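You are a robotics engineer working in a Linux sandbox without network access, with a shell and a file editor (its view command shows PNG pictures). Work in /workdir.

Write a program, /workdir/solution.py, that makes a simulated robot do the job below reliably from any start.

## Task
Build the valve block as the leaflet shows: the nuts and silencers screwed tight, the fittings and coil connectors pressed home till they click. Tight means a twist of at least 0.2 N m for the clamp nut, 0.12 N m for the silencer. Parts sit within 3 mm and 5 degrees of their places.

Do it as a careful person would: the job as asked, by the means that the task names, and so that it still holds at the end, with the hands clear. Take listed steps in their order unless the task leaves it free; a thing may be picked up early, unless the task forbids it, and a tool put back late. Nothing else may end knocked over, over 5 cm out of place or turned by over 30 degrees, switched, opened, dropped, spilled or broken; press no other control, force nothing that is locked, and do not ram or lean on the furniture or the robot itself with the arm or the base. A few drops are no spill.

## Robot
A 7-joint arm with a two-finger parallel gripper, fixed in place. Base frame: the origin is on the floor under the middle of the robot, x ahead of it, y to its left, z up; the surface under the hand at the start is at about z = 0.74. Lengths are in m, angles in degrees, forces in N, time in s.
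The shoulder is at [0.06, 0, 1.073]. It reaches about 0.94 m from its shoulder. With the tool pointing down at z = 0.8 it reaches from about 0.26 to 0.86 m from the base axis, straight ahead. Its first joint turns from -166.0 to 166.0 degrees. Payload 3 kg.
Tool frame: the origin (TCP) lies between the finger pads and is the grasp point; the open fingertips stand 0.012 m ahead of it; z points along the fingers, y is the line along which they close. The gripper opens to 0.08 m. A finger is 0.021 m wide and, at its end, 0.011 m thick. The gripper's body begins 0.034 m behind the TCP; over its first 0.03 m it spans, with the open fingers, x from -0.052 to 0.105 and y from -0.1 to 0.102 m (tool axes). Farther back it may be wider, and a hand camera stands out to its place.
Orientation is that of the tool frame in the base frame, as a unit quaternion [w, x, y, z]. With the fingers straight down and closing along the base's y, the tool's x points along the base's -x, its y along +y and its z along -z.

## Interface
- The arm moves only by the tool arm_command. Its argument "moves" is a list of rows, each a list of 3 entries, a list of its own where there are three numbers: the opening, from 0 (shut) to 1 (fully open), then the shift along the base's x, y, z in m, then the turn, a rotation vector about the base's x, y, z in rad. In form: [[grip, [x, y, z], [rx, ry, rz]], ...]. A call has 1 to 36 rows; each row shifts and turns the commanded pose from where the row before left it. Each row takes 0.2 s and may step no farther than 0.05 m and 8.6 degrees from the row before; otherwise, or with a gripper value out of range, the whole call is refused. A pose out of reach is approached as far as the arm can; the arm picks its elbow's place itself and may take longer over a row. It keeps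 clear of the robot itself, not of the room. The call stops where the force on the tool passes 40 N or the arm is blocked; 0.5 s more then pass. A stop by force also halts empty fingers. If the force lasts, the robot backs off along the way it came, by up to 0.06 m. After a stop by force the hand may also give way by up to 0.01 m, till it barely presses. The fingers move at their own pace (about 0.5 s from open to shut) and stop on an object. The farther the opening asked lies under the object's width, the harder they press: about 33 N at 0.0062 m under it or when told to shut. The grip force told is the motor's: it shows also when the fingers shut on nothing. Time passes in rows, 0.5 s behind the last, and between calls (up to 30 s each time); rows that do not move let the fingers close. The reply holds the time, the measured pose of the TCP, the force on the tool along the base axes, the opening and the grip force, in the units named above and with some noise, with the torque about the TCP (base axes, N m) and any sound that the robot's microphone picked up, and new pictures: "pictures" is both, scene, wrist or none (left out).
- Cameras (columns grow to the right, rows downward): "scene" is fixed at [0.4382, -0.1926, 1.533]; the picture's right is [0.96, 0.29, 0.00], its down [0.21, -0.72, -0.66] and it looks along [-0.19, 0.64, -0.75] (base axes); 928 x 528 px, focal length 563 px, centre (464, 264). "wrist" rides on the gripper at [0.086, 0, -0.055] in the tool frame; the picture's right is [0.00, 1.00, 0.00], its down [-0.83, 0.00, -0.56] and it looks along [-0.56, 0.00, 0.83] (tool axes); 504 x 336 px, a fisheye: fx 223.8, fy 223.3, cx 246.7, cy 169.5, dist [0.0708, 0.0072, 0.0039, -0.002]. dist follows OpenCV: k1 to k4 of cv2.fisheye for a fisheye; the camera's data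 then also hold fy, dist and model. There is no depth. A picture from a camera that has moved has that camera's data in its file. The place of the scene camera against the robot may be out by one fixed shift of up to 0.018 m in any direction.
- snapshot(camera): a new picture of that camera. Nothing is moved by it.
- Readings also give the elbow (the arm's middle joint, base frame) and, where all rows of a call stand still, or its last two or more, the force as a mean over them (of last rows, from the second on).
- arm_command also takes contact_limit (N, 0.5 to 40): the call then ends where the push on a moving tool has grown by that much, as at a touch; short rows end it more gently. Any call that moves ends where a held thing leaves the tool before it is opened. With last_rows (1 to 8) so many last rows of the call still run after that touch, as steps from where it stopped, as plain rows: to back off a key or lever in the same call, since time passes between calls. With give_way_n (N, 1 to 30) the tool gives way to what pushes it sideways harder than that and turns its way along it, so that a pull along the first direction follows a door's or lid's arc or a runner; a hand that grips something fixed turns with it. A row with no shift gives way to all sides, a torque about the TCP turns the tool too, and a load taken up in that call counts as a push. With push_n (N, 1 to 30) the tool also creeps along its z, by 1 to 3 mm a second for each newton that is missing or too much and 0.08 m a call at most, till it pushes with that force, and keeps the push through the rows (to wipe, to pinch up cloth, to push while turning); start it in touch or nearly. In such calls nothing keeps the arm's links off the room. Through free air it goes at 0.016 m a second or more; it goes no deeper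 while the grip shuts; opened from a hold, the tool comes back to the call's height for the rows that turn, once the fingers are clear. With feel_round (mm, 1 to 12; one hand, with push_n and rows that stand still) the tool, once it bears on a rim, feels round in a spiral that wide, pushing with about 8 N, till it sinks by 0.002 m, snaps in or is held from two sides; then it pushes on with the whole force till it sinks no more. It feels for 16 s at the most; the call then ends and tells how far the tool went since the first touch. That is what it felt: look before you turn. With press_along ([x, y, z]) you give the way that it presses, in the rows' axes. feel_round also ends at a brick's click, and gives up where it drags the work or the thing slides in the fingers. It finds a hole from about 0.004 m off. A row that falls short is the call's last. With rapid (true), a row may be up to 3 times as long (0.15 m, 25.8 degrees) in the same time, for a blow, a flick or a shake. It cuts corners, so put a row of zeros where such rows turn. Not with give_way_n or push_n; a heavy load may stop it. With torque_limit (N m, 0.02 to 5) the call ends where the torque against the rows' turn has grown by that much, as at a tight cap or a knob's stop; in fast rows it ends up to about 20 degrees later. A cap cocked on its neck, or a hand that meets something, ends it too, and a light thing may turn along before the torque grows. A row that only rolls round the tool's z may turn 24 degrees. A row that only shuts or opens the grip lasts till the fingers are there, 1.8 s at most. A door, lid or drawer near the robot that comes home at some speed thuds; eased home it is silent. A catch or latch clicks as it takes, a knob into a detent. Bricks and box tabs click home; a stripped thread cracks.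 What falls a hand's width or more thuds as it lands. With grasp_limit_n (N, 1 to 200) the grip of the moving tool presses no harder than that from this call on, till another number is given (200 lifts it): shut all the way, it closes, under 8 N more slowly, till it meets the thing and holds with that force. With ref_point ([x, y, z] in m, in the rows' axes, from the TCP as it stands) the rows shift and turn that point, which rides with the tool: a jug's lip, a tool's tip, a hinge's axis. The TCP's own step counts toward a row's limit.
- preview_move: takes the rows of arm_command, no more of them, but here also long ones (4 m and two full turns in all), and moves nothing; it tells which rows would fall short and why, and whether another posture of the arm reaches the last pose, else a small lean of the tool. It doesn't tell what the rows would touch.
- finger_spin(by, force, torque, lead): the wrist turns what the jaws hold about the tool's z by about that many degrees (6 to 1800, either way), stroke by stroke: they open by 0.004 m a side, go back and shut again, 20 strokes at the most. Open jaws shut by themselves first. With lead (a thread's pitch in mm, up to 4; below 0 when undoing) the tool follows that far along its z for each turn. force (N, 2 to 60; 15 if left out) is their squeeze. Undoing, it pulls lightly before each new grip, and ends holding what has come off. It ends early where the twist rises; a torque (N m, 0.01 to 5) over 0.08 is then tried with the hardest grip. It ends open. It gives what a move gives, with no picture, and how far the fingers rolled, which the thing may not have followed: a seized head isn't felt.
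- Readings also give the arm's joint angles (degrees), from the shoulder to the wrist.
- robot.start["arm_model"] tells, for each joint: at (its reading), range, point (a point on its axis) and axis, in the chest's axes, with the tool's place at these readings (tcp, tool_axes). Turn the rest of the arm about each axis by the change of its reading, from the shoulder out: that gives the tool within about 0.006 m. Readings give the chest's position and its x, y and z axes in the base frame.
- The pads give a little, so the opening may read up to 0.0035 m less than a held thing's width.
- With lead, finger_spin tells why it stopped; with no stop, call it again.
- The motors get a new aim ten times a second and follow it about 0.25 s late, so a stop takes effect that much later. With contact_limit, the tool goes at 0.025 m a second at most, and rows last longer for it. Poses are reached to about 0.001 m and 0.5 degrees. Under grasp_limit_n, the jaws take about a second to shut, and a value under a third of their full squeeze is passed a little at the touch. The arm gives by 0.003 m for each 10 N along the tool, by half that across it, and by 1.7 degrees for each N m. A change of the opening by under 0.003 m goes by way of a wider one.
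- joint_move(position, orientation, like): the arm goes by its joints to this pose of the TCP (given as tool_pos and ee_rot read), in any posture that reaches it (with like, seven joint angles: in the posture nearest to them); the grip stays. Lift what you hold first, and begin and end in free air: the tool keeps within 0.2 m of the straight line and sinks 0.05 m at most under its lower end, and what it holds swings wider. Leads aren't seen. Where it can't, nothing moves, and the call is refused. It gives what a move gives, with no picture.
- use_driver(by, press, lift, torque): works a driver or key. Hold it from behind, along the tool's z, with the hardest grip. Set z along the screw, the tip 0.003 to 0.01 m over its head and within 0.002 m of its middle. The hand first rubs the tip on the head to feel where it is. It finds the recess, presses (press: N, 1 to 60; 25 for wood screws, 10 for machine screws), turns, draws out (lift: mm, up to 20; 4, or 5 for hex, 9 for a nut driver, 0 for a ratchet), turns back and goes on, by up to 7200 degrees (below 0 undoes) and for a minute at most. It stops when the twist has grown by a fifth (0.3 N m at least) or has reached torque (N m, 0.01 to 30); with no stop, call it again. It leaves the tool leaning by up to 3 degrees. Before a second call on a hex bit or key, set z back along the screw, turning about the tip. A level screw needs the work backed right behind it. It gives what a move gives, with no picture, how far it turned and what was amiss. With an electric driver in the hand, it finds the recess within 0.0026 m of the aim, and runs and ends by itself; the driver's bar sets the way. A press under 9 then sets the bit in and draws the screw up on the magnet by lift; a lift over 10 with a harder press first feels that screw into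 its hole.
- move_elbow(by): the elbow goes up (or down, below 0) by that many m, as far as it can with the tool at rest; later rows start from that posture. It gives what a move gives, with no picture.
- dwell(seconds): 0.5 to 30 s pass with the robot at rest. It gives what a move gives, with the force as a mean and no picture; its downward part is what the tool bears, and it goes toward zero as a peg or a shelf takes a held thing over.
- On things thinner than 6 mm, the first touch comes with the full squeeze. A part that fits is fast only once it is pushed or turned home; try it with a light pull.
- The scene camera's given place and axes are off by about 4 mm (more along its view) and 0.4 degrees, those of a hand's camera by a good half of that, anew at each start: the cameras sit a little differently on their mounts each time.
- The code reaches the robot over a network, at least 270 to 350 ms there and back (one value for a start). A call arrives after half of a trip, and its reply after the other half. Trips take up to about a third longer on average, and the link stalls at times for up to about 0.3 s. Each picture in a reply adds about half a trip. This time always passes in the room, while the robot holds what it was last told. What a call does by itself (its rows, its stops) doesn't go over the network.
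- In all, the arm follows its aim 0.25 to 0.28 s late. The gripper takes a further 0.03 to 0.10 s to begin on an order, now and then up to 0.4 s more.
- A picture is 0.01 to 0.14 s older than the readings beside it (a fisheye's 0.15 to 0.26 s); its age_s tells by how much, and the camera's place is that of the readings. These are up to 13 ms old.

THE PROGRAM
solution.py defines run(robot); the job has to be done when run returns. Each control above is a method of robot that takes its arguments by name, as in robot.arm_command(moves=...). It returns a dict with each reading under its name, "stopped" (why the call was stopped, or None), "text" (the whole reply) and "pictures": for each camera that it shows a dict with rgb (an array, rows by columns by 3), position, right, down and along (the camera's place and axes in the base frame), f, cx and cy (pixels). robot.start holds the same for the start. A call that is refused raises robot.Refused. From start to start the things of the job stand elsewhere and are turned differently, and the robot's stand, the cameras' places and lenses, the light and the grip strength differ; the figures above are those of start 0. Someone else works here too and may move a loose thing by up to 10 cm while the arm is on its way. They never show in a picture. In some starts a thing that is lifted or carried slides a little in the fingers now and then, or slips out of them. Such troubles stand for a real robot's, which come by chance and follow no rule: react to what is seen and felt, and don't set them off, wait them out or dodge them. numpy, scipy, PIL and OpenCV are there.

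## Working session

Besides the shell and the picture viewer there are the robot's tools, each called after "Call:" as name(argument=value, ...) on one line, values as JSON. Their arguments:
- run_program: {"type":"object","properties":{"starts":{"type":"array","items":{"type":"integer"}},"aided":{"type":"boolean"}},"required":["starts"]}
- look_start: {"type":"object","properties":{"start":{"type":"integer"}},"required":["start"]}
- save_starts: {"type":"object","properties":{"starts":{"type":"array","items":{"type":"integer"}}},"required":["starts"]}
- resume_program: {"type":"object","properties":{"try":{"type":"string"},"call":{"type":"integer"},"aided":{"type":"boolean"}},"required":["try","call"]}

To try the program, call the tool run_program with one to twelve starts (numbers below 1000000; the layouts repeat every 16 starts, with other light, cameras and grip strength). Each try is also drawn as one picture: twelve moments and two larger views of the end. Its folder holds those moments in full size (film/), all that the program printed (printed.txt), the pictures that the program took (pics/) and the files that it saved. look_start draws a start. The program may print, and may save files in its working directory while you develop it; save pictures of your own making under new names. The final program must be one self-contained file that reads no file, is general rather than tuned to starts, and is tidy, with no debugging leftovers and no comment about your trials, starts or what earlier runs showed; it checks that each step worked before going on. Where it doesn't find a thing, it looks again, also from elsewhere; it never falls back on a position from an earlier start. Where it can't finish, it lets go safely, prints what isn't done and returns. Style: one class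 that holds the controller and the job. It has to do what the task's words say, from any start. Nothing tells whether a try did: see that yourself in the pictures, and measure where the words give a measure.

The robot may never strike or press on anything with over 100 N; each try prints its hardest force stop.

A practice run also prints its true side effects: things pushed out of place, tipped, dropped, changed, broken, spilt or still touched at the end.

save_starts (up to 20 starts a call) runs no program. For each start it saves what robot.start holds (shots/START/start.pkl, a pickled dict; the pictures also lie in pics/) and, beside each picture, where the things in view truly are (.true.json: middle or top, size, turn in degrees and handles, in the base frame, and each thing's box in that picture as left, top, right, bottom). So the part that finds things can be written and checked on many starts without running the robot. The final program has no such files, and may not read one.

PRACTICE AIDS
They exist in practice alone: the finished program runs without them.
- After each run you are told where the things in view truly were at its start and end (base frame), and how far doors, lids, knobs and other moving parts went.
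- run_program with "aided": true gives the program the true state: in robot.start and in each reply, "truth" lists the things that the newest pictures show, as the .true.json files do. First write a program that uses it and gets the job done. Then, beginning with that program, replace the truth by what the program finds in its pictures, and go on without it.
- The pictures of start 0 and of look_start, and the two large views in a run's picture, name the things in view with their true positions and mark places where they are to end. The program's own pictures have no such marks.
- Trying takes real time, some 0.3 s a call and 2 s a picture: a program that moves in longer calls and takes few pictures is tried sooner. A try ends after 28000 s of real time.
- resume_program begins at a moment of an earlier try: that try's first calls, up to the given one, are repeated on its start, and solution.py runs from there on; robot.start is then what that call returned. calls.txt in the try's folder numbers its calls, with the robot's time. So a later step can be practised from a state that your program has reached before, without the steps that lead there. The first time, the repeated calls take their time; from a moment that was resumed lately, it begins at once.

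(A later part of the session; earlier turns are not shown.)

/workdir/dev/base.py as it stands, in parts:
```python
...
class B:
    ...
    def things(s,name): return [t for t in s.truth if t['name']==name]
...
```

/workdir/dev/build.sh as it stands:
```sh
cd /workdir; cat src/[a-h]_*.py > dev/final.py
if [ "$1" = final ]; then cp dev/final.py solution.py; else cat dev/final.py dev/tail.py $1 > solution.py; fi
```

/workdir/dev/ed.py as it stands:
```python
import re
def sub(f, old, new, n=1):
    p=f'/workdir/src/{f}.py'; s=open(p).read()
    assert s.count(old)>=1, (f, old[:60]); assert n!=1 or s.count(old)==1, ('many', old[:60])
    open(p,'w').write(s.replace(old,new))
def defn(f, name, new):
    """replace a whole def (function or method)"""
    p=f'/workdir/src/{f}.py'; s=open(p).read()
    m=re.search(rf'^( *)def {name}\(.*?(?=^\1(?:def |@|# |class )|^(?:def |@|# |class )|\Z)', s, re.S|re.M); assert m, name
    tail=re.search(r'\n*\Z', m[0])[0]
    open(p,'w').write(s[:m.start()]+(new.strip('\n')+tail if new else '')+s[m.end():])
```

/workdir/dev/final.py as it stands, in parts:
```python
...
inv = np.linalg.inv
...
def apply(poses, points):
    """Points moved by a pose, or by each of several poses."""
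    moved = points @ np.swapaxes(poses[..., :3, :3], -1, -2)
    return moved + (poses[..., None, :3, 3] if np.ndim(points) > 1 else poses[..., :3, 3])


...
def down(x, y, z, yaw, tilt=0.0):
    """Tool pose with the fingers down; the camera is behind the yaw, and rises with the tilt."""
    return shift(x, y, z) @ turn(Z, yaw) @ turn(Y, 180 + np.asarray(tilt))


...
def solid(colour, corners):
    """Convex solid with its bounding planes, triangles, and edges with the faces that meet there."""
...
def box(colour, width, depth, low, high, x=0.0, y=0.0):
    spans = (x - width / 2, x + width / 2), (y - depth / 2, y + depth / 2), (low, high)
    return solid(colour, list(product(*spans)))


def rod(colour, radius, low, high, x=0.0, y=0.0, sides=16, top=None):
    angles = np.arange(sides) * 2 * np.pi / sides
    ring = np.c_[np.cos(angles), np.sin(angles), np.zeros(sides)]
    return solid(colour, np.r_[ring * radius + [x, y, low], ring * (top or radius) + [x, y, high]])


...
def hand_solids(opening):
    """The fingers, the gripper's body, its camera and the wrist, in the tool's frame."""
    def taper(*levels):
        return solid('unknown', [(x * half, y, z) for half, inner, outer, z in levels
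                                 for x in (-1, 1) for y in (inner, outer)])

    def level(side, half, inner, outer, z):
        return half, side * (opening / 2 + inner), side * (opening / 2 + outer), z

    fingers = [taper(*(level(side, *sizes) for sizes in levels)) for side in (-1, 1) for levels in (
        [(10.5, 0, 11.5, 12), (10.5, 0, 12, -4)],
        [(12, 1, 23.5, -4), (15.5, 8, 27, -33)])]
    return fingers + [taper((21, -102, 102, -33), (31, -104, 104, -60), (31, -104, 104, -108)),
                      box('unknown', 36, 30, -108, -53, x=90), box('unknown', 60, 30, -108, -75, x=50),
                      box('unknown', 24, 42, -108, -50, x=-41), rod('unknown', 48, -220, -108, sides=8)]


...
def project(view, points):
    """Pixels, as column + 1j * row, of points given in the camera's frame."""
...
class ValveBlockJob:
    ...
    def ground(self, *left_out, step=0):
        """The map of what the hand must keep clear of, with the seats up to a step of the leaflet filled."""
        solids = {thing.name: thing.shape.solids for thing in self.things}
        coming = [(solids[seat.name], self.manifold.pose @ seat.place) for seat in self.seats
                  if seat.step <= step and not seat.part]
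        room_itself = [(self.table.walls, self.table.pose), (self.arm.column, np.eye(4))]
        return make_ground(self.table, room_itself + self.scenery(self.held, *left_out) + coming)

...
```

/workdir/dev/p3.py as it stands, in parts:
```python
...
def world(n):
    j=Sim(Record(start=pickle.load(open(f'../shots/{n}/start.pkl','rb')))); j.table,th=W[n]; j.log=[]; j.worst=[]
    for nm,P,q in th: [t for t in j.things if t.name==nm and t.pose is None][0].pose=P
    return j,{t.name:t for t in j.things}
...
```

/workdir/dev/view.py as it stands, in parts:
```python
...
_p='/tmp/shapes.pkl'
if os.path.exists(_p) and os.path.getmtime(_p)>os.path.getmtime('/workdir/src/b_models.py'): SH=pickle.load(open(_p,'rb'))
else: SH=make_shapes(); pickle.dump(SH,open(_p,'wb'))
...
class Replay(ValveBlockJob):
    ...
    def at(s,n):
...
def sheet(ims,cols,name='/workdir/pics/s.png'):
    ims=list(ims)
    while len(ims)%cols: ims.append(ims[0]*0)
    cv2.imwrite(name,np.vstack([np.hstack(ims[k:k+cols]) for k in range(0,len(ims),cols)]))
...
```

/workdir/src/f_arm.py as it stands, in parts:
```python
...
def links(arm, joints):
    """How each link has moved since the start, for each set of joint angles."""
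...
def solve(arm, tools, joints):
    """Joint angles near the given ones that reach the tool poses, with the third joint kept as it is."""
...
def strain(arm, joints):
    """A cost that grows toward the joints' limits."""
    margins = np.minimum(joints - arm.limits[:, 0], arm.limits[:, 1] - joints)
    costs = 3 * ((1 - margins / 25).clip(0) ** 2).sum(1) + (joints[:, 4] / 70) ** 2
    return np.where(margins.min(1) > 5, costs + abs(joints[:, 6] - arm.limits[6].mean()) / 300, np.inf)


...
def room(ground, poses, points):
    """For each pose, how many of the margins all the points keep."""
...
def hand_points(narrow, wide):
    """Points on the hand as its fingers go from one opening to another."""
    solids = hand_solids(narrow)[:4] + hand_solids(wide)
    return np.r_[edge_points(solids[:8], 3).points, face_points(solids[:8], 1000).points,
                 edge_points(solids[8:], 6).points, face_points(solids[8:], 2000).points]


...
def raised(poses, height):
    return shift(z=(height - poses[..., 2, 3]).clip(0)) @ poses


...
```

View /workdir/pics/s.png

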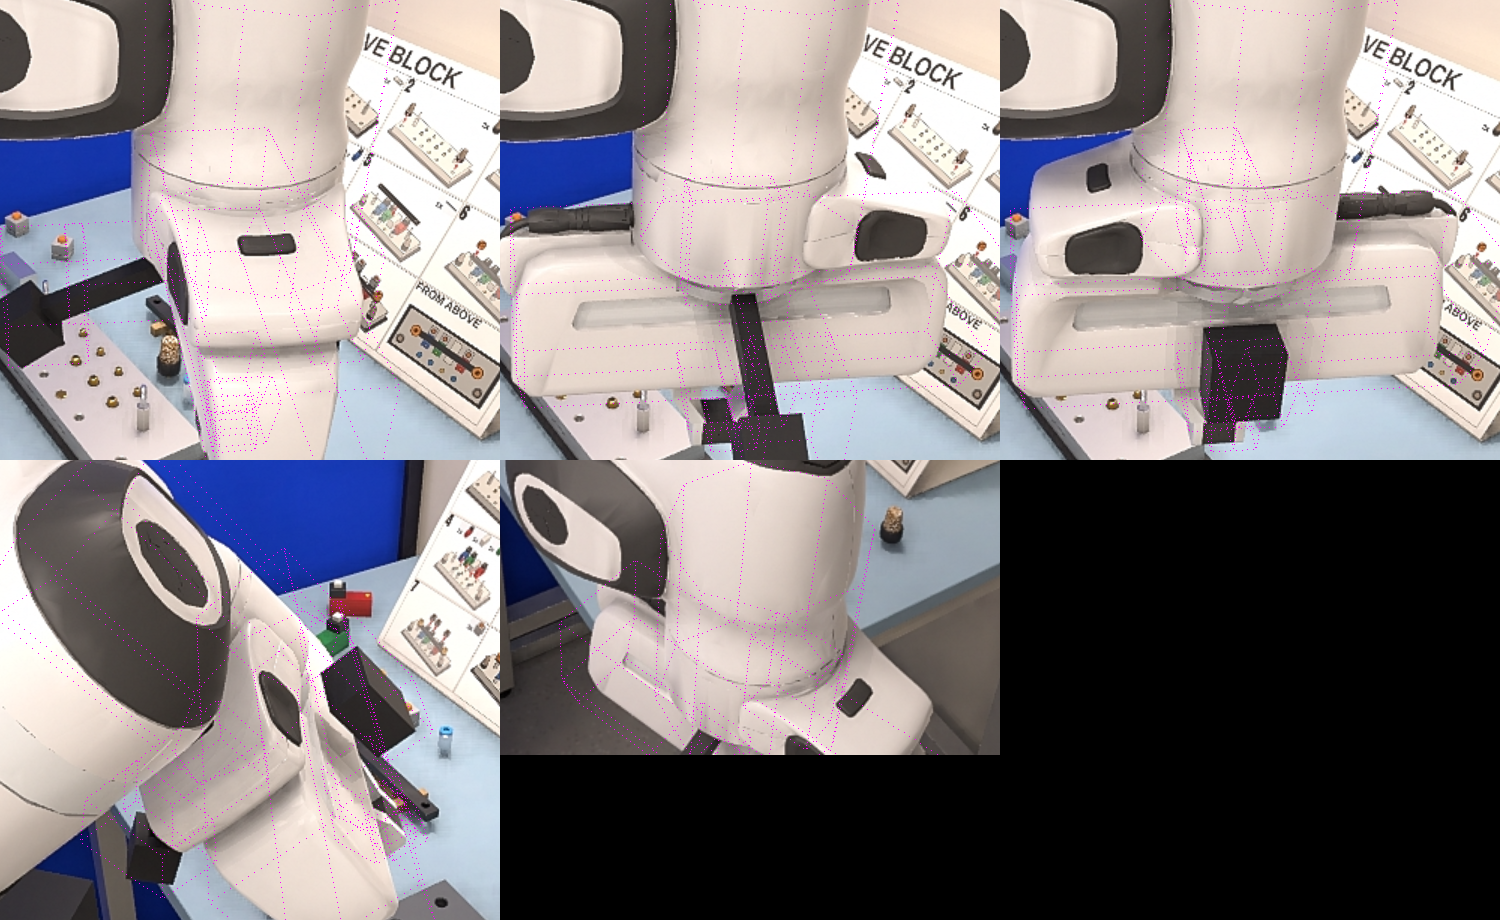

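```bash
cd /workdir/dev; export OMP_NUM_THREADS=1; python3 - <<'E'
from ed import *
sub('b_models','''    return fingers + [taper((21, -102, 102, -33), (31, -104, 104, -60), (31, -104, 104, -108)),
                      box('unknown', 36, 30, -108, -53, x=90), box('unknown', 60, 30, -108, -75, x=50),
                      box('unknown', 24, 42, -108, -50, x=-41), rod('unknown', 48, -220, -108, sides=8)]''',
'''    bulges = [rod('unknown', 35, -33, -53, -2, y, 12, top=51).corners for y in (-55, 58)]
    body = np.concatenate([*bulges, *(corners - 97 * Z for corners in bulges),
                           taper((32, -99, 101, -33), (32, -104, 104, -150)).corners])
    camera = [(x, y, z) for x, z in ((73, -61), (95, -48), (108, -64), (108, -90), (40, -110), (40, -85))
              for y in (-13, 13)]
    return fingers + [taper((21, -102, 102, -33), (31, -104, 104, -60), (31, -104, 104, -108)),
                      solid('unknown', body), solid('unknown', camera), rod('unknown', 48, -220, -108, sides=8)]''')
sub('b_models','''"""The fingers, the gripper's body, its camera and the wrist, in the tool's frame."""''','''"""In the tool's frame: the fingers, the body as it is seen and as it touches things, the camera, the wrist."""''')
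sub('f_arm',"solids = hand_solids(narrow)[:4] + hand_solids(wide)","solids = hand_solids(narrow)[:4] + hand_solids(wide)[:4] + hand_solids(wide)[5:]")
E
sh build.sh; python3 - <<'E'
from p3 import *
print(len(hand_points(20,30)))
j,T=world(9); g=j.ground()
tools=j.manifold.pose@down(121.3,-29.4,53,np.arange(0,360,90)); arm=j.arm
wrist = tools[:, :3, 3] - 200 * tools[:, :3, 2] - arm.pivots[0]
bearing = np.degrees(np.arctan2(wrist[:, 1], wrist[:, 0]))
yaw = np.degrees(np.arctan2(-tools[:, 0, 1] - tools[:, 1, 0], tools[:, 1, 1] - tools[:, 0, 0]))
guess = np.tile([0, 25.0, 0, 120, 0, 45, 0], (4, 1)); guess[:, [0, 6]] += np.c_[bearing, bearing - yaw]
low,ok=solve(arm,tools,guess); print(low.round(),ok,strain(arm,low),room(g,links(arm,low)[:,5],arm.wrist))
high,ok=solve(arm,raised(tools,140),low); print(high.round(),ok,strain(arm,high),room(g,links(arm,high)[:,5],arm.wrist))
mv=links(arm,low[:1])[0]
for k in range(7): print(k,(apply(mv[k],arm.pivots[k])-arm.pivots[0]).round())
print(arm.limits, arm.pivots[0])
E
python3 - <<'E'
from view import *
j=Replay('020_start160'); ims=[]
for n in (32,34):
    v=j.at(n); H=j.things[2].pose
    xs,ys=np.meshgrid(np.arange(-60,60,.2),np.arange(80,-80,-.2)); px=project(v,apply(inv(v.pose)@H,np.dstack([xs,ys,xs*0+17]).reshape(-1,3))).reshape(xs.shape)
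    im=cv2.remap(np.uint8(v.image[...,::-1]),np.float32(px.real),np.float32(px.imag),cv2.INTER_CUBIC); ims.append(im)
    g=im.mean(2); m=np.uint8((g<0.62*np.median(g[200:600,150:450]))&(abs(xs)<42)&(abs(ys)<64))
    c,l,st,ce=cv2.connectedComponentsWithStats(m)
    for s,c in zip(st[1:],ce[1:]): print(n,round(c[0]*.2-60,1),round(80-c[1]*.2,1),'r',round(np.sqrt(s[4]/np.pi)*.2,1))
    print(j.things[2].name,(inv(j.manifold.pose)@H).round(2)[:2])
sheet(ims,2)
E
```

```text
4833
[[  30.    5.    0.  174.    0.    2.  120.]
 [  30.    5.    0.  174.   -0.    2.   30.]
 [  30.    5.    0.  174.   -0.    2.  -60.]
 [  30.    5.    0.  174.    0.    2. -150.]] [ True  True  True  True] [inf inf inf inf] [5 5 5 5]
[[  30.  -22.    0.  174.    0.   26.  120.]
 [  30.  -22.    0.  174.   -0.   26.   30.]
 [  30.  -22.    0.  174.   -0.   26.  -60.]
 [  30.  -22.    0.  174.    0.   26. -150.]] [False False False False] [inf inf inf inf] [5 5 5 5]
0 [0. 0. 0.]
1 [0. 0. 0.]
2 [ 22.  13. 315.]
3 [ 93.  54. 308.]
4 [174. 100. -73.]
5 [174. 100. -73.]
6 [ 251.  144. -180.]
[[-164.  164.]
 [ -99.   99.]
 [-164.  164.]
 [  32.  174.]
 [-164.  164.]
 [ -33.  179.]
 [-209.  119.]] [ 60.    0.  333.1]
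32 -26.3 47.7 r 5.0
32 25.5 29.7 r 4.9
32 -26.3 -0.3 r 5.3
32 25.6 -30.5 r 5.2
32 -26.3 -48.4 r 5.2
holder [[  1.     0.    -0.   244.77]
 [ -0.     1.     0.    24.9 ]]
34 -25.4 47.1 r 5.3
34 26.5 29.1 r 5.3
34 -25.4 -0.6 r 5.5
34 26.5 -30.7 r 5.3
34 -25.3 -48.4 r 5.4
holder [[  1.     0.    -0.   244.77]
 [ -0.     1.     0.    24.9 ]]
```

View /workdir/pics/s.png

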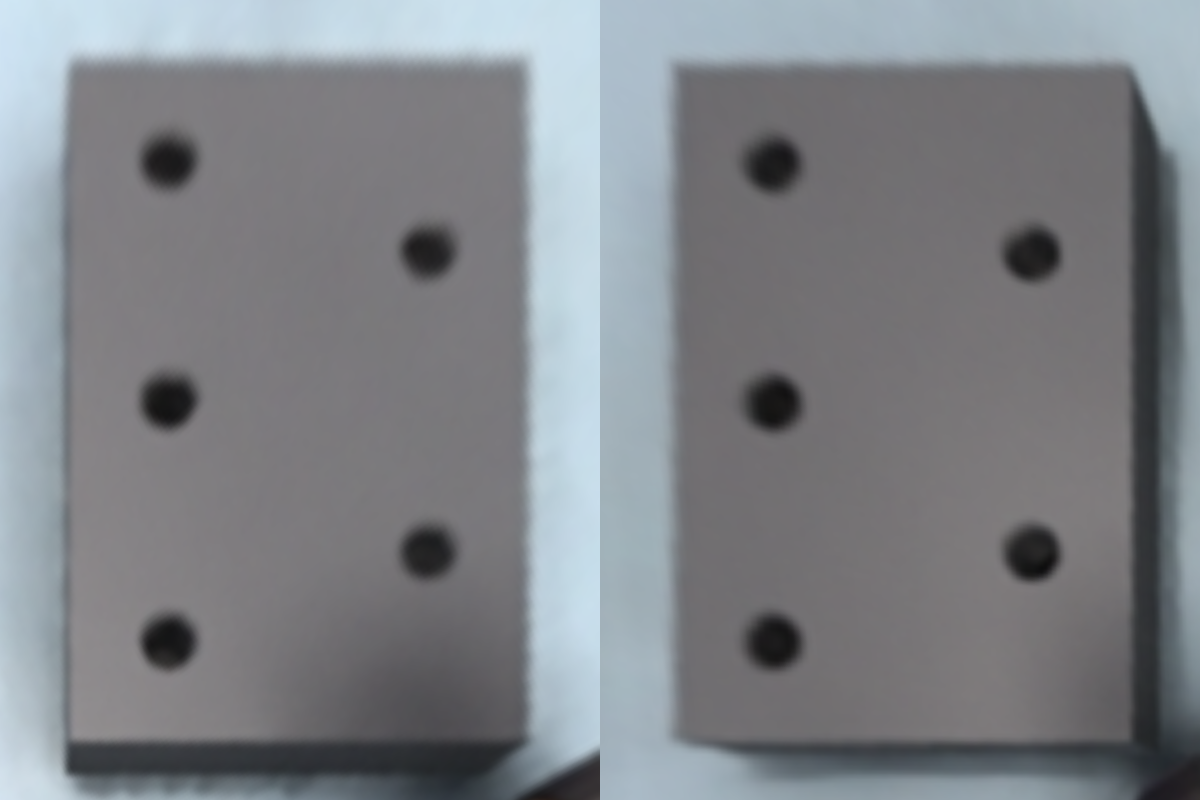

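```bash
cd /workdir; ls; ls src dev runs | head -150; wc -l src/*
```

```text
dev
m.py
pics
runs
shots
solution.py
src
start0
dev:
ab.sh
base.py
build.sh
calib.pkl
cam.py
core.py
data.py
e1.py
e2.py
e3.py
e4.py
e5.py
ed.py
final.py
fit0.py
layouts.pkl
layouts.py
lib.py
old_solution.py
p1.py
p2.py
p3.py
probe1.py
px.npy
sheet.py
short.sh
t1.py
t2.py
t3.py
t4.py
t5.py
t6.py
t7.py
t8.py
t9.py
tail.py
u1.py
u2.py
u3.py
u4.py
u5.py
v1.py
v2.py
v3.py
v4.py
v5.py
v6.py
view.py
w0.pkl
w1.pkl
w1.py
worlds.pkl
x0.pkl
x1.pkl

runs:
003_start11
004_start0
005_start0
006_start1
008_start17
009_start17
010_start17
011_start15
012_start15
012_start31
012_start47
012_start63
013_start15
013_start31
014_start15
014_start47
014_start63
014_start79
014_start95
015_start15
015_start63
015_start79
015_start95
016_start0
016_start1
016_start2
016_start3
016_start4
016_start5
016_start6
016_start7
017_start10
017_start12
017_start13
017_start14
017_start27
017_start31
017_start8
017_start9
018_start0
018_start2
018_start4
019_start2
020_start160
020_start161
020_start164
020_start165
020_start170
020_start172
020_start173
020_start174
021_start160
021_start164
021_start165
021_start170
021_start172
021_start173

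src:
a_geometry.py
b_models.py
c_vision0.py
d_vision1.py
e_vision2.py
f_arm.py
g_plan.py
h_job.py
  151 src/a_geometry.py
  145 src/b_models.py
   40 src/c_vision0.py
   88 src/d_vision1.py
  215 src/e_vision2.py
  170 src/f_arm.py
  116 src/g_plan.py
  657 src/h_job.py
 1582 total
```

```bash
cd /workdir; cat src/a_geometry.py src/b_models.py
```

```text
"""Builds the valve block: silencers, fittings, valves, clamp bar, nuts, coil connectors.

Lengths are in mm and angles in degrees. Poses are 4 x 4 matrices in the base frame, lowered
so that the table top is z = 0. Things are modelled as sets of convex solids; the same models
serve to find them in the pictures and to keep the hand clear of them.
"""
from functools import lru_cache
from itertools import product
from types import SimpleNamespace as Record

import cv2
import numpy as np
from scipy.spatial import ConvexHull
from scipy.spatial.transform import Rotation

TABLE_HEIGHT = 740.0
OVERHANG = 27.0  # how far the arm may stand out over a table edge that has a wall behind it
GIVE = 0.3  # how far the arm yields to a newton along the tool
X, Y, Z = np.eye(3)
inv = np.linalg.inv


# Poses

def motion(steps):
    """Poses from rows of a shift and a rotation vector."""
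    steps = np.asarray(steps, float)
    poses = np.tile(np.eye(4), steps.shape[:-1] + (1, 1))
    turns = Rotation.from_rotvec(steps[..., 3:].reshape(-1, 3), degrees=True).as_matrix()
    poses[..., :3, :3] = turns.reshape(steps.shape[:-1] + (3, 3))
    poses[..., :3, 3] = steps[..., :3]
    return poses


def shift(x=0.0, y=0.0, z=0.0):
    return motion(np.stack(np.broadcast_arrays(x, y, z, 0, 0, 0), -1))


def turn(axis, degrees):
    return motion(np.multiply.outer(degrees, np.r_[0, 0, 0, axis]))


def apply(poses, points):
    """Points moved by a pose, or by each of several poses."""
    moved = points @ np.swapaxes(poses[..., :3, :3], -1, -2)
    return moved + (poses[..., None, :3, 3] if np.ndim(points) > 1 else poses[..., :3, 3])


def stepped(pose, way, swing):
    """A pose shifted, and turned about its own origin, in base axes."""
    return shift(*pose[:3, 3] + way) @ motion(np.r_[0, 0, 0, swing]) @ shift(*-pose[:3, 3]) @ pose


def spin(start, goal):
    """Rotation vector from one orientation to another, in base axes."""
    change = goal[..., :3, :3] @ np.swapaxes(start[..., :3, :3], -1, -2)
    return Rotation.from_matrix(change).as_rotvec(degrees=True)


def length(vectors):
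    return np.linalg.norm(vectors, axis=-1)


def unit(vectors):
    return vectors / (length(vectors)[..., None] + 1e-9)


def down(x, y, z, yaw, tilt=0.0):
    """Tool pose with the fingers down; the camera is behind the yaw, and rises with the tilt."""
    return shift(x, y, z) @ turn(Z, yaw) @ turn(Y, 180 + np.asarray(tilt))


# Solids and shapes

def solid(colour, corners):
    """Convex solid with its bounding planes, triangles, and edges with the faces that meet there."""
    corners = np.array(corners, float)
    hull = ConvexHull(corners)
    face, side = np.nonzero(hull.neighbors > np.arange(len(hull.simplices))[:, None])
    meeting = hull.equations[np.c_[face, hull.neighbors[face, side]], :3]
    ends = corners[hull.simplices[face[:, None], (side[:, None] + [1, 2]) % 3]]
    bent = (meeting[:, 0] * meeting[:, 1]).sum(1) < 0.9999
    return Record(colour=colour, corners=corners, edges=ends[bent], meeting=meeting[bent],
                  planes=np.unique(hull.equations.round(5), axis=0).astype(np.float32),
                  triangles=corners[hull.simplices], normals=hull.equations[:, :3])


def box(colour, width, depth, low, high, x=0.0, y=0.0):
    spans = (x - width / 2, x + width / 2), (y - depth / 2, y + depth / 2), (low, high)
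    return solid(colour, list(product(*spans)))


def rod(colour, radius, low, high, x=0.0, y=0.0, sides=16, top=None):
    angles = np.arange(sides) * 2 * np.pi / sides
    ring = np.c_[np.cos(angles), np.sin(angles), np.zeros(sides)]
    return solid(colour, np.r_[ring * radius + [x, y, low], ring * (top or radius) + [x, y, high]])


def entry(body, eye, rays):
    """How far from the eye each ray enters a solid; infinite where it misses."""
    slope = np.tensordot(body.planes[:, :3], rays, (1, -1)) + np.float32(1e-12)
    eye = np.reshape(eye, (1,) * (rays.ndim - eye.ndim) + eye.shape)
    reach = -np.moveaxis(eye @ body.planes[:, :3].T + body.planes[:, 3], -1, 0) / slope
    near, far = (reach * (slope < 0)).max(0), (reach + np.float32(1e20) * (slope < 0)).min(0)
    return np.where((0 < near) & (near < far), near, np.inf)


def in_sight(solids, points, eye):
    """Which points no solid hides from the eye."""
    rays = (points - eye).astype(np.float32)
    distance = length(rays)
    rays, eye = rays / distance[..., None], eye.astype(np.float32)
    return np.all([entry(body, eye, rays) > distance - 0.4 for body in solids], 0)


def edge_points(solids, step):
    """Points along the edges, with their directions, adjoining faces and shares of length."""
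    edges = np.concatenate([body.edges for body in solids])
    ways = edges[:, 1] - edges[:, 0]
    counts = np.ceil(length(ways) / step).astype(int)
    index = np.repeat(np.arange(len(edges)), counts)
    along = np.concatenate([(np.arange(count) + 0.5) / count for count in counts])
    return Record(points=edges[index, 0] + along[:, None] * ways[index], ways=unit(ways)[index],
                  meeting=np.concatenate([body.meeting for body in solids])[index],
                  size=(length(ways) / counts)[index])


def edges_in_sight(solids, edges, eye):
    """Which edge points show: sharp edges in front, and the outline of round faces."""
    facing = ((eye - edges.points)[..., None, :] * edges.meeting).sum(-1) > 0
    smooth = (edges.meeting[:, 0] * edges.meeting[:, 1]).sum(1) > 0.8
    shown = np.where(smooth, facing[..., 0] != facing[..., 1], facing.any(-1))
    return shown & in_sight(solids, edges.points, eye)


def face_points(solids, count):
    """Points strewn over the faces. Small solids tell the most, so they get more than their share."""
    chance = np.random.default_rng(0)
    areas = [length(np.cross(*(body.triangles[:, 1:] - body.triangles[:, :1]).swapaxes(0, 1))) / 2
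             for body in solids]
    shares = np.array([area.sum() for area in areas])
    shares = shares * (shares.max() / shares).clip(max=8) ** 0.5
    columns = []
    for body, area, share in zip(solids, areas, shares):
        number = int(np.ceil(count * share / shares.sum()))
        picked = np.searchsorted(area.cumsum(), (np.arange(number) + 0.5) / number * area.sum())
        points = np.einsum('nk,nkd->nd', chance.dirichlet([1, 1, 1], number), body.triangles[picked])
        columns.append((points, body.normals[picked], np.full(number, share / number),
                        np.full(number, SHADE[body.colour])))
    points, normals, size, colour = map(np.concatenate, zip(*columns))
    return Record(points=points, normals=normals, size=size, colour=colour)


# Colours as seen against the table's: log red over green, log blue over green, log brightness.
# Each is a list of clusters, given by their middle and their spread.
PALE_BLUE = (0.0, 0.01, 0.0), (0.024, 0.06, 0.5)
ALUMINIUM = (0.14, -0.08, 0.15), (0.05, 0.09, 0.45)
COLOURS = {
    'table': [PALE_BLUE],
    'wall': [((-0.6, 0.9, -0.9), (0.4, 0.3, 0.6))],
    'red': [((1.0, -0.08, -0.78), (0.28, 0.13, 0.4))],
    'green': [((-0.6, -0.44, -0.85), (0.2, 0.15, 0.4))],
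    'blue': [((-0.37, 0.38, -0.76), (0.13, 0.11, 0.35))],
    'cyan': [((-0.4, 0.22, -0.1), (0.14, 0.07, 0.3))],
    'orange': [((0.55, -0.8, -0.3), (0.1, 0.26, 0.45))],
    'brass': [((0.31, -0.63, -0.4), (0.09, 0.22, 0.6))],
    'bronze': [((0.29, -0.28, -0.24), (0.06, 0.1, 0.4))],
    'wood': [((0.31, -0.37, -0.3), (0.06, 0.1, 0.55))],
    'black': [((0.07, -0.02, -1.1), (0.1, 0.09, 0.3))],
    'dark': [((0.11, -0.05, -0.7), (0.05, 0.07, 0.4))],
    'grey': [((0.11, -0.07, -0.2), (0.045, 0.06, 0.35))],
    'light': [ALUMINIUM],
    'mirror': [PALE_BLUE, ALUMINIUM, ((0.06, 0.25, -0.2), (0.06, 0.18, 0.35))],
    'unknown': [],
}
SHADE = {name: index for index, name in enumerate(COLOURS)}

BLOCK_TOP = 31.2
STATIONS = {'blue valve': -54, 'green valve': -18, 'blanking block': 18, 'red valve': 54}
SILENCER_PORTS = (-121.3, -29.4), (121.3, -29.4)
FITTING_PORTS = (-54, -34), (-18, -34), (54, -34)
STUDS = (-96, 10), (96, 10)


def manifold_solids():
    top = BLOCK_TOP
    solids = [box('light', 276, 100, 7.3, top), box('dark', 296, 114, 0, 7.3),
              rod('brass', 6.1, top, top + 0.6, 18, -34, sides=6)]
    solids += [rod('grey', 5, top, top + 0.05, *port) for port in SILENCER_PORTS + FITTING_PORTS]
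    for x in STATIONS.values():
        solids += [rod('black', 6.1, top, top + 0.05, x, 2), rod('brass', 4.6, top, top + 7.8, x, 2, top=2.8),
                   rod('black', 4.7, top, top + 0.05, x, 30), rod('brass', 3.2, top, top + 6.2, x, 30, top=2.5)]
    for stud in STUDS:
        solids += [rod('light', 6.4, top, 57.7, *stud, sides=6), rod('light', 2.9, 57.7, 80.2, *stud)]
    return solids


def block_solids(colour):
    return [box(colour, 22, 56, 0, 26.2), rod('black', 5, -0.1, 0, y=-14), rod('black', 3.6, -0.1, 0, y=14)]


def valve_solids(colour):
    return block_solids(colour) + [
        box('black', 20.8, 20.9, 26.2, 39.7, y=17.3), box('light', 10, 10, 39.7, 45.8, y=17.1),
        rod('brass', 2.6, 26.2, 26.3, y=-22, sides=12)]


@lru_cache
def hand_solids(opening):
    """In the tool's frame: the fingers, the body as it is seen and as it touches things, the camera, the wrist."""
    def taper(*levels):
        return solid('unknown', [(x * half, y, z) for half, inner, outer, z in levels
                                 for x in (-1, 1) for y in (inner, outer)])

    def level(side, half, inner, outer, z):
        return half, side * (opening / 2 + inner), side * (opening / 2 + outer), z

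    fingers = [taper(*(level(side, *sizes) for sizes in levels)) for side in (-1, 1) for levels in (
        [(10.5, 0, 11.5, 12), (10.5, 0, 12, -4)],
        [(12, 1, 23.5, -4), (15.5, 8, 27, -33)])]
    bulges = [rod('unknown', 35, -33, -53, -2, y, 12, top=51).corners for y in (-55, 58)]
    body = np.concatenate([*bulges, *(corners - 97 * Z for corners in bulges),
                           taper((32, -99, 101, -33), (32, -104, 104, -150)).corners])
    camera = [(x, y, z) for x, z in ((73, -61), (95, -48), (108, -64), (108, -90), (40, -110), (40, -85))
              for y in (-13, 13)]
    return fingers + [taper((21, -102, 102, -33), (31, -104, 104, -60), (31, -104, 104, -108)),
                      solid('unknown', body), solid('unknown', camera), rod('unknown', 48, -220, -108, sides=8)]


def sight_lines(count):
    """Directions spread evenly over a sphere."""
    height, angle = 1 - (2 * np.arange(count) + 1) / count, np.arange(count) * np.pi * (3 - 5 ** 0.5)
    return np.c_[np.sqrt(1 - height ** 2)[:, None] * np.c_[np.cos(angle), np.sin(angle)], height]


SIGHTS = sight_lines(200)


def probe(shape, eyes, count):
    """For each eye: points on the faces and edges that it sees, the faces' colours, and the worth of both."""
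    faces, edges, eyes = shape.faces, shape.edges, eyes[:, None]
    facing = (unit(eyes - faces.points) * faces.normals).sum(-1).clip(0)
    areas = facing * faces.size * in_sight(shape.solids, faces.points, eyes)
    lengths = edges_in_sight(shape.solids, edges, eyes) * edges.size * (3 + shape.radius / 20)
    lots = (np.arange(count) + 0.5) / count
    spots, lines = (np.array([np.searchsorted(row, lots * row[-1]) for row in weights.cumsum(1)])
                    for weights in (areas, lengths))
    points = np.concatenate([faces.points[spots], edges.points[lines], (edges.points + edges.ways)[lines]], 1)
    return np.float32(points.swapaxes(1, 2)), faces.colour[spots], np.c_[areas.sum(1), lengths.sum(1)]


def make_shape(solids, key, rests=(), step=2.0, doubt=0.42, stress=1, is_round=False, slopes=False):
    """A thing's model.

    It has a key colour, which may be stressed, ways to rest besides upright, and a rating that is too poor.
    """
    corners = np.concatenate([body.corners for body in solids])
    middle, half = (corners.min(0) + corners.max(0)) / 2, np.ptp(corners, axis=0) / 2
    rests = np.array([np.eye(4)] + [turn(*rest) for rest in rests]) @ shift(*-middle)
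    rests[:, 2, 3] -= apply(rests, corners)[..., 2].min(1)
    shape = Record(solids=solids, corners=corners, middle=middle, radius=length(half), rests=rests,
                   marks=middle + np.outer([1, -1], Z * length(half) if is_round else half),
                   faces=face_points(solids, 600), edges=edge_points(solids, step),
                   key=SHADE[key], doubt=doubt, is_round=is_round, slopes=slopes)
    shape.faces.size[shape.faces.colour == shape.key] *= stress
    eyes = np.split(middle + SIGHTS * (150 + shape.radius), 20)
    shape.probes = [np.concatenate(column) for column in zip(*(probe(shape, some, 40) for some in eyes))]
    return shape


def make_shapes():
    """All things on the table, in the order in which they are looked for."""
    block_rests = (Y, 90), (Y, -90), (X, 90), (X, -90)
    round_rests = (Y, 90), (Y, 180)
    sheet = solid('light', list(product((-210, 210), (-2, 2), (0, 328))) @ turn(X, 36)[:3, :3])
    bar = [box('dark', 215.7, 15.9, 0, 9.7)] + [rod('black', 3.5, -0.1, 9.8, x) for x, _ in STUDS]
    rest = [box('wood', 9.5, 44, 0, 12, -70), box('wood', 9.5, 44, 0, 12, 70), box('wood', 130, 11.5, 0, 4)]
    silencer = [rod('brass', 3.5, 0, 9), rod('black', 12.2, 9, 24.3), rod('bronze', 10.1, 24.3, 46.5, top=8.1)]
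    nut = [rod('orange', 13.5, 0, 16, top=12.9), rod('brass', 5.2, 16, 16.1), rod('black', 3.3, -0.1, 16.2)]
    connector = [box('grey', 21.5, 21.5, 0, 21.4), rod('orange', 5.7, 21.4, 26), box('black', 12, 12, -0.1, 0)]
    fitting = [rod('mirror', 3.6, 0, 10.5), rod('mirror', 6.8, 10.5, 26.5), rod('light', 6.8, 26.5, 29.3, top=5.5),
               rod('cyan', 7, 29.3, 31.9), rod('blue', 2.9, 31.9, 32)]
    return {
        'leaflet': make_shape([sheet], 'light', step=5),
        'manifold': make_shape(manifold_solids(), 'light', step=4, doubt=0.55),
        'holder': make_shape([box('dark', 92, 136, 0, 17)], 'dark', step=4, doubt=0.6),
        'clamp bar': make_shape(bar, 'dark', [(X, 90)], doubt=0.6, slopes=True),
        'rest': make_shape(rest, 'wood', doubt=0.35),
        **{f'{colour} valve': make_shape(valve_solids(colour), colour, [*block_rests, (X, 157)])
           for colour in ('red', 'green', 'blue')},
        'nut': make_shape(nut, 'orange', round_rests, is_round=True),
        'silencer': make_shape(silencer, 'bronze', [*round_rests, (Y, 100)], is_round=True),
        'connector': make_shape(connector, 'grey', round_rests),
        'fitting': make_shape(fitting, 'cyan', round_rests, doubt=0.29, stress=5, is_round=True),
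        'blanking block': make_shape(block_solids('mirror'), 'mirror', [*block_rests, (Y, 180)]),
    }
```

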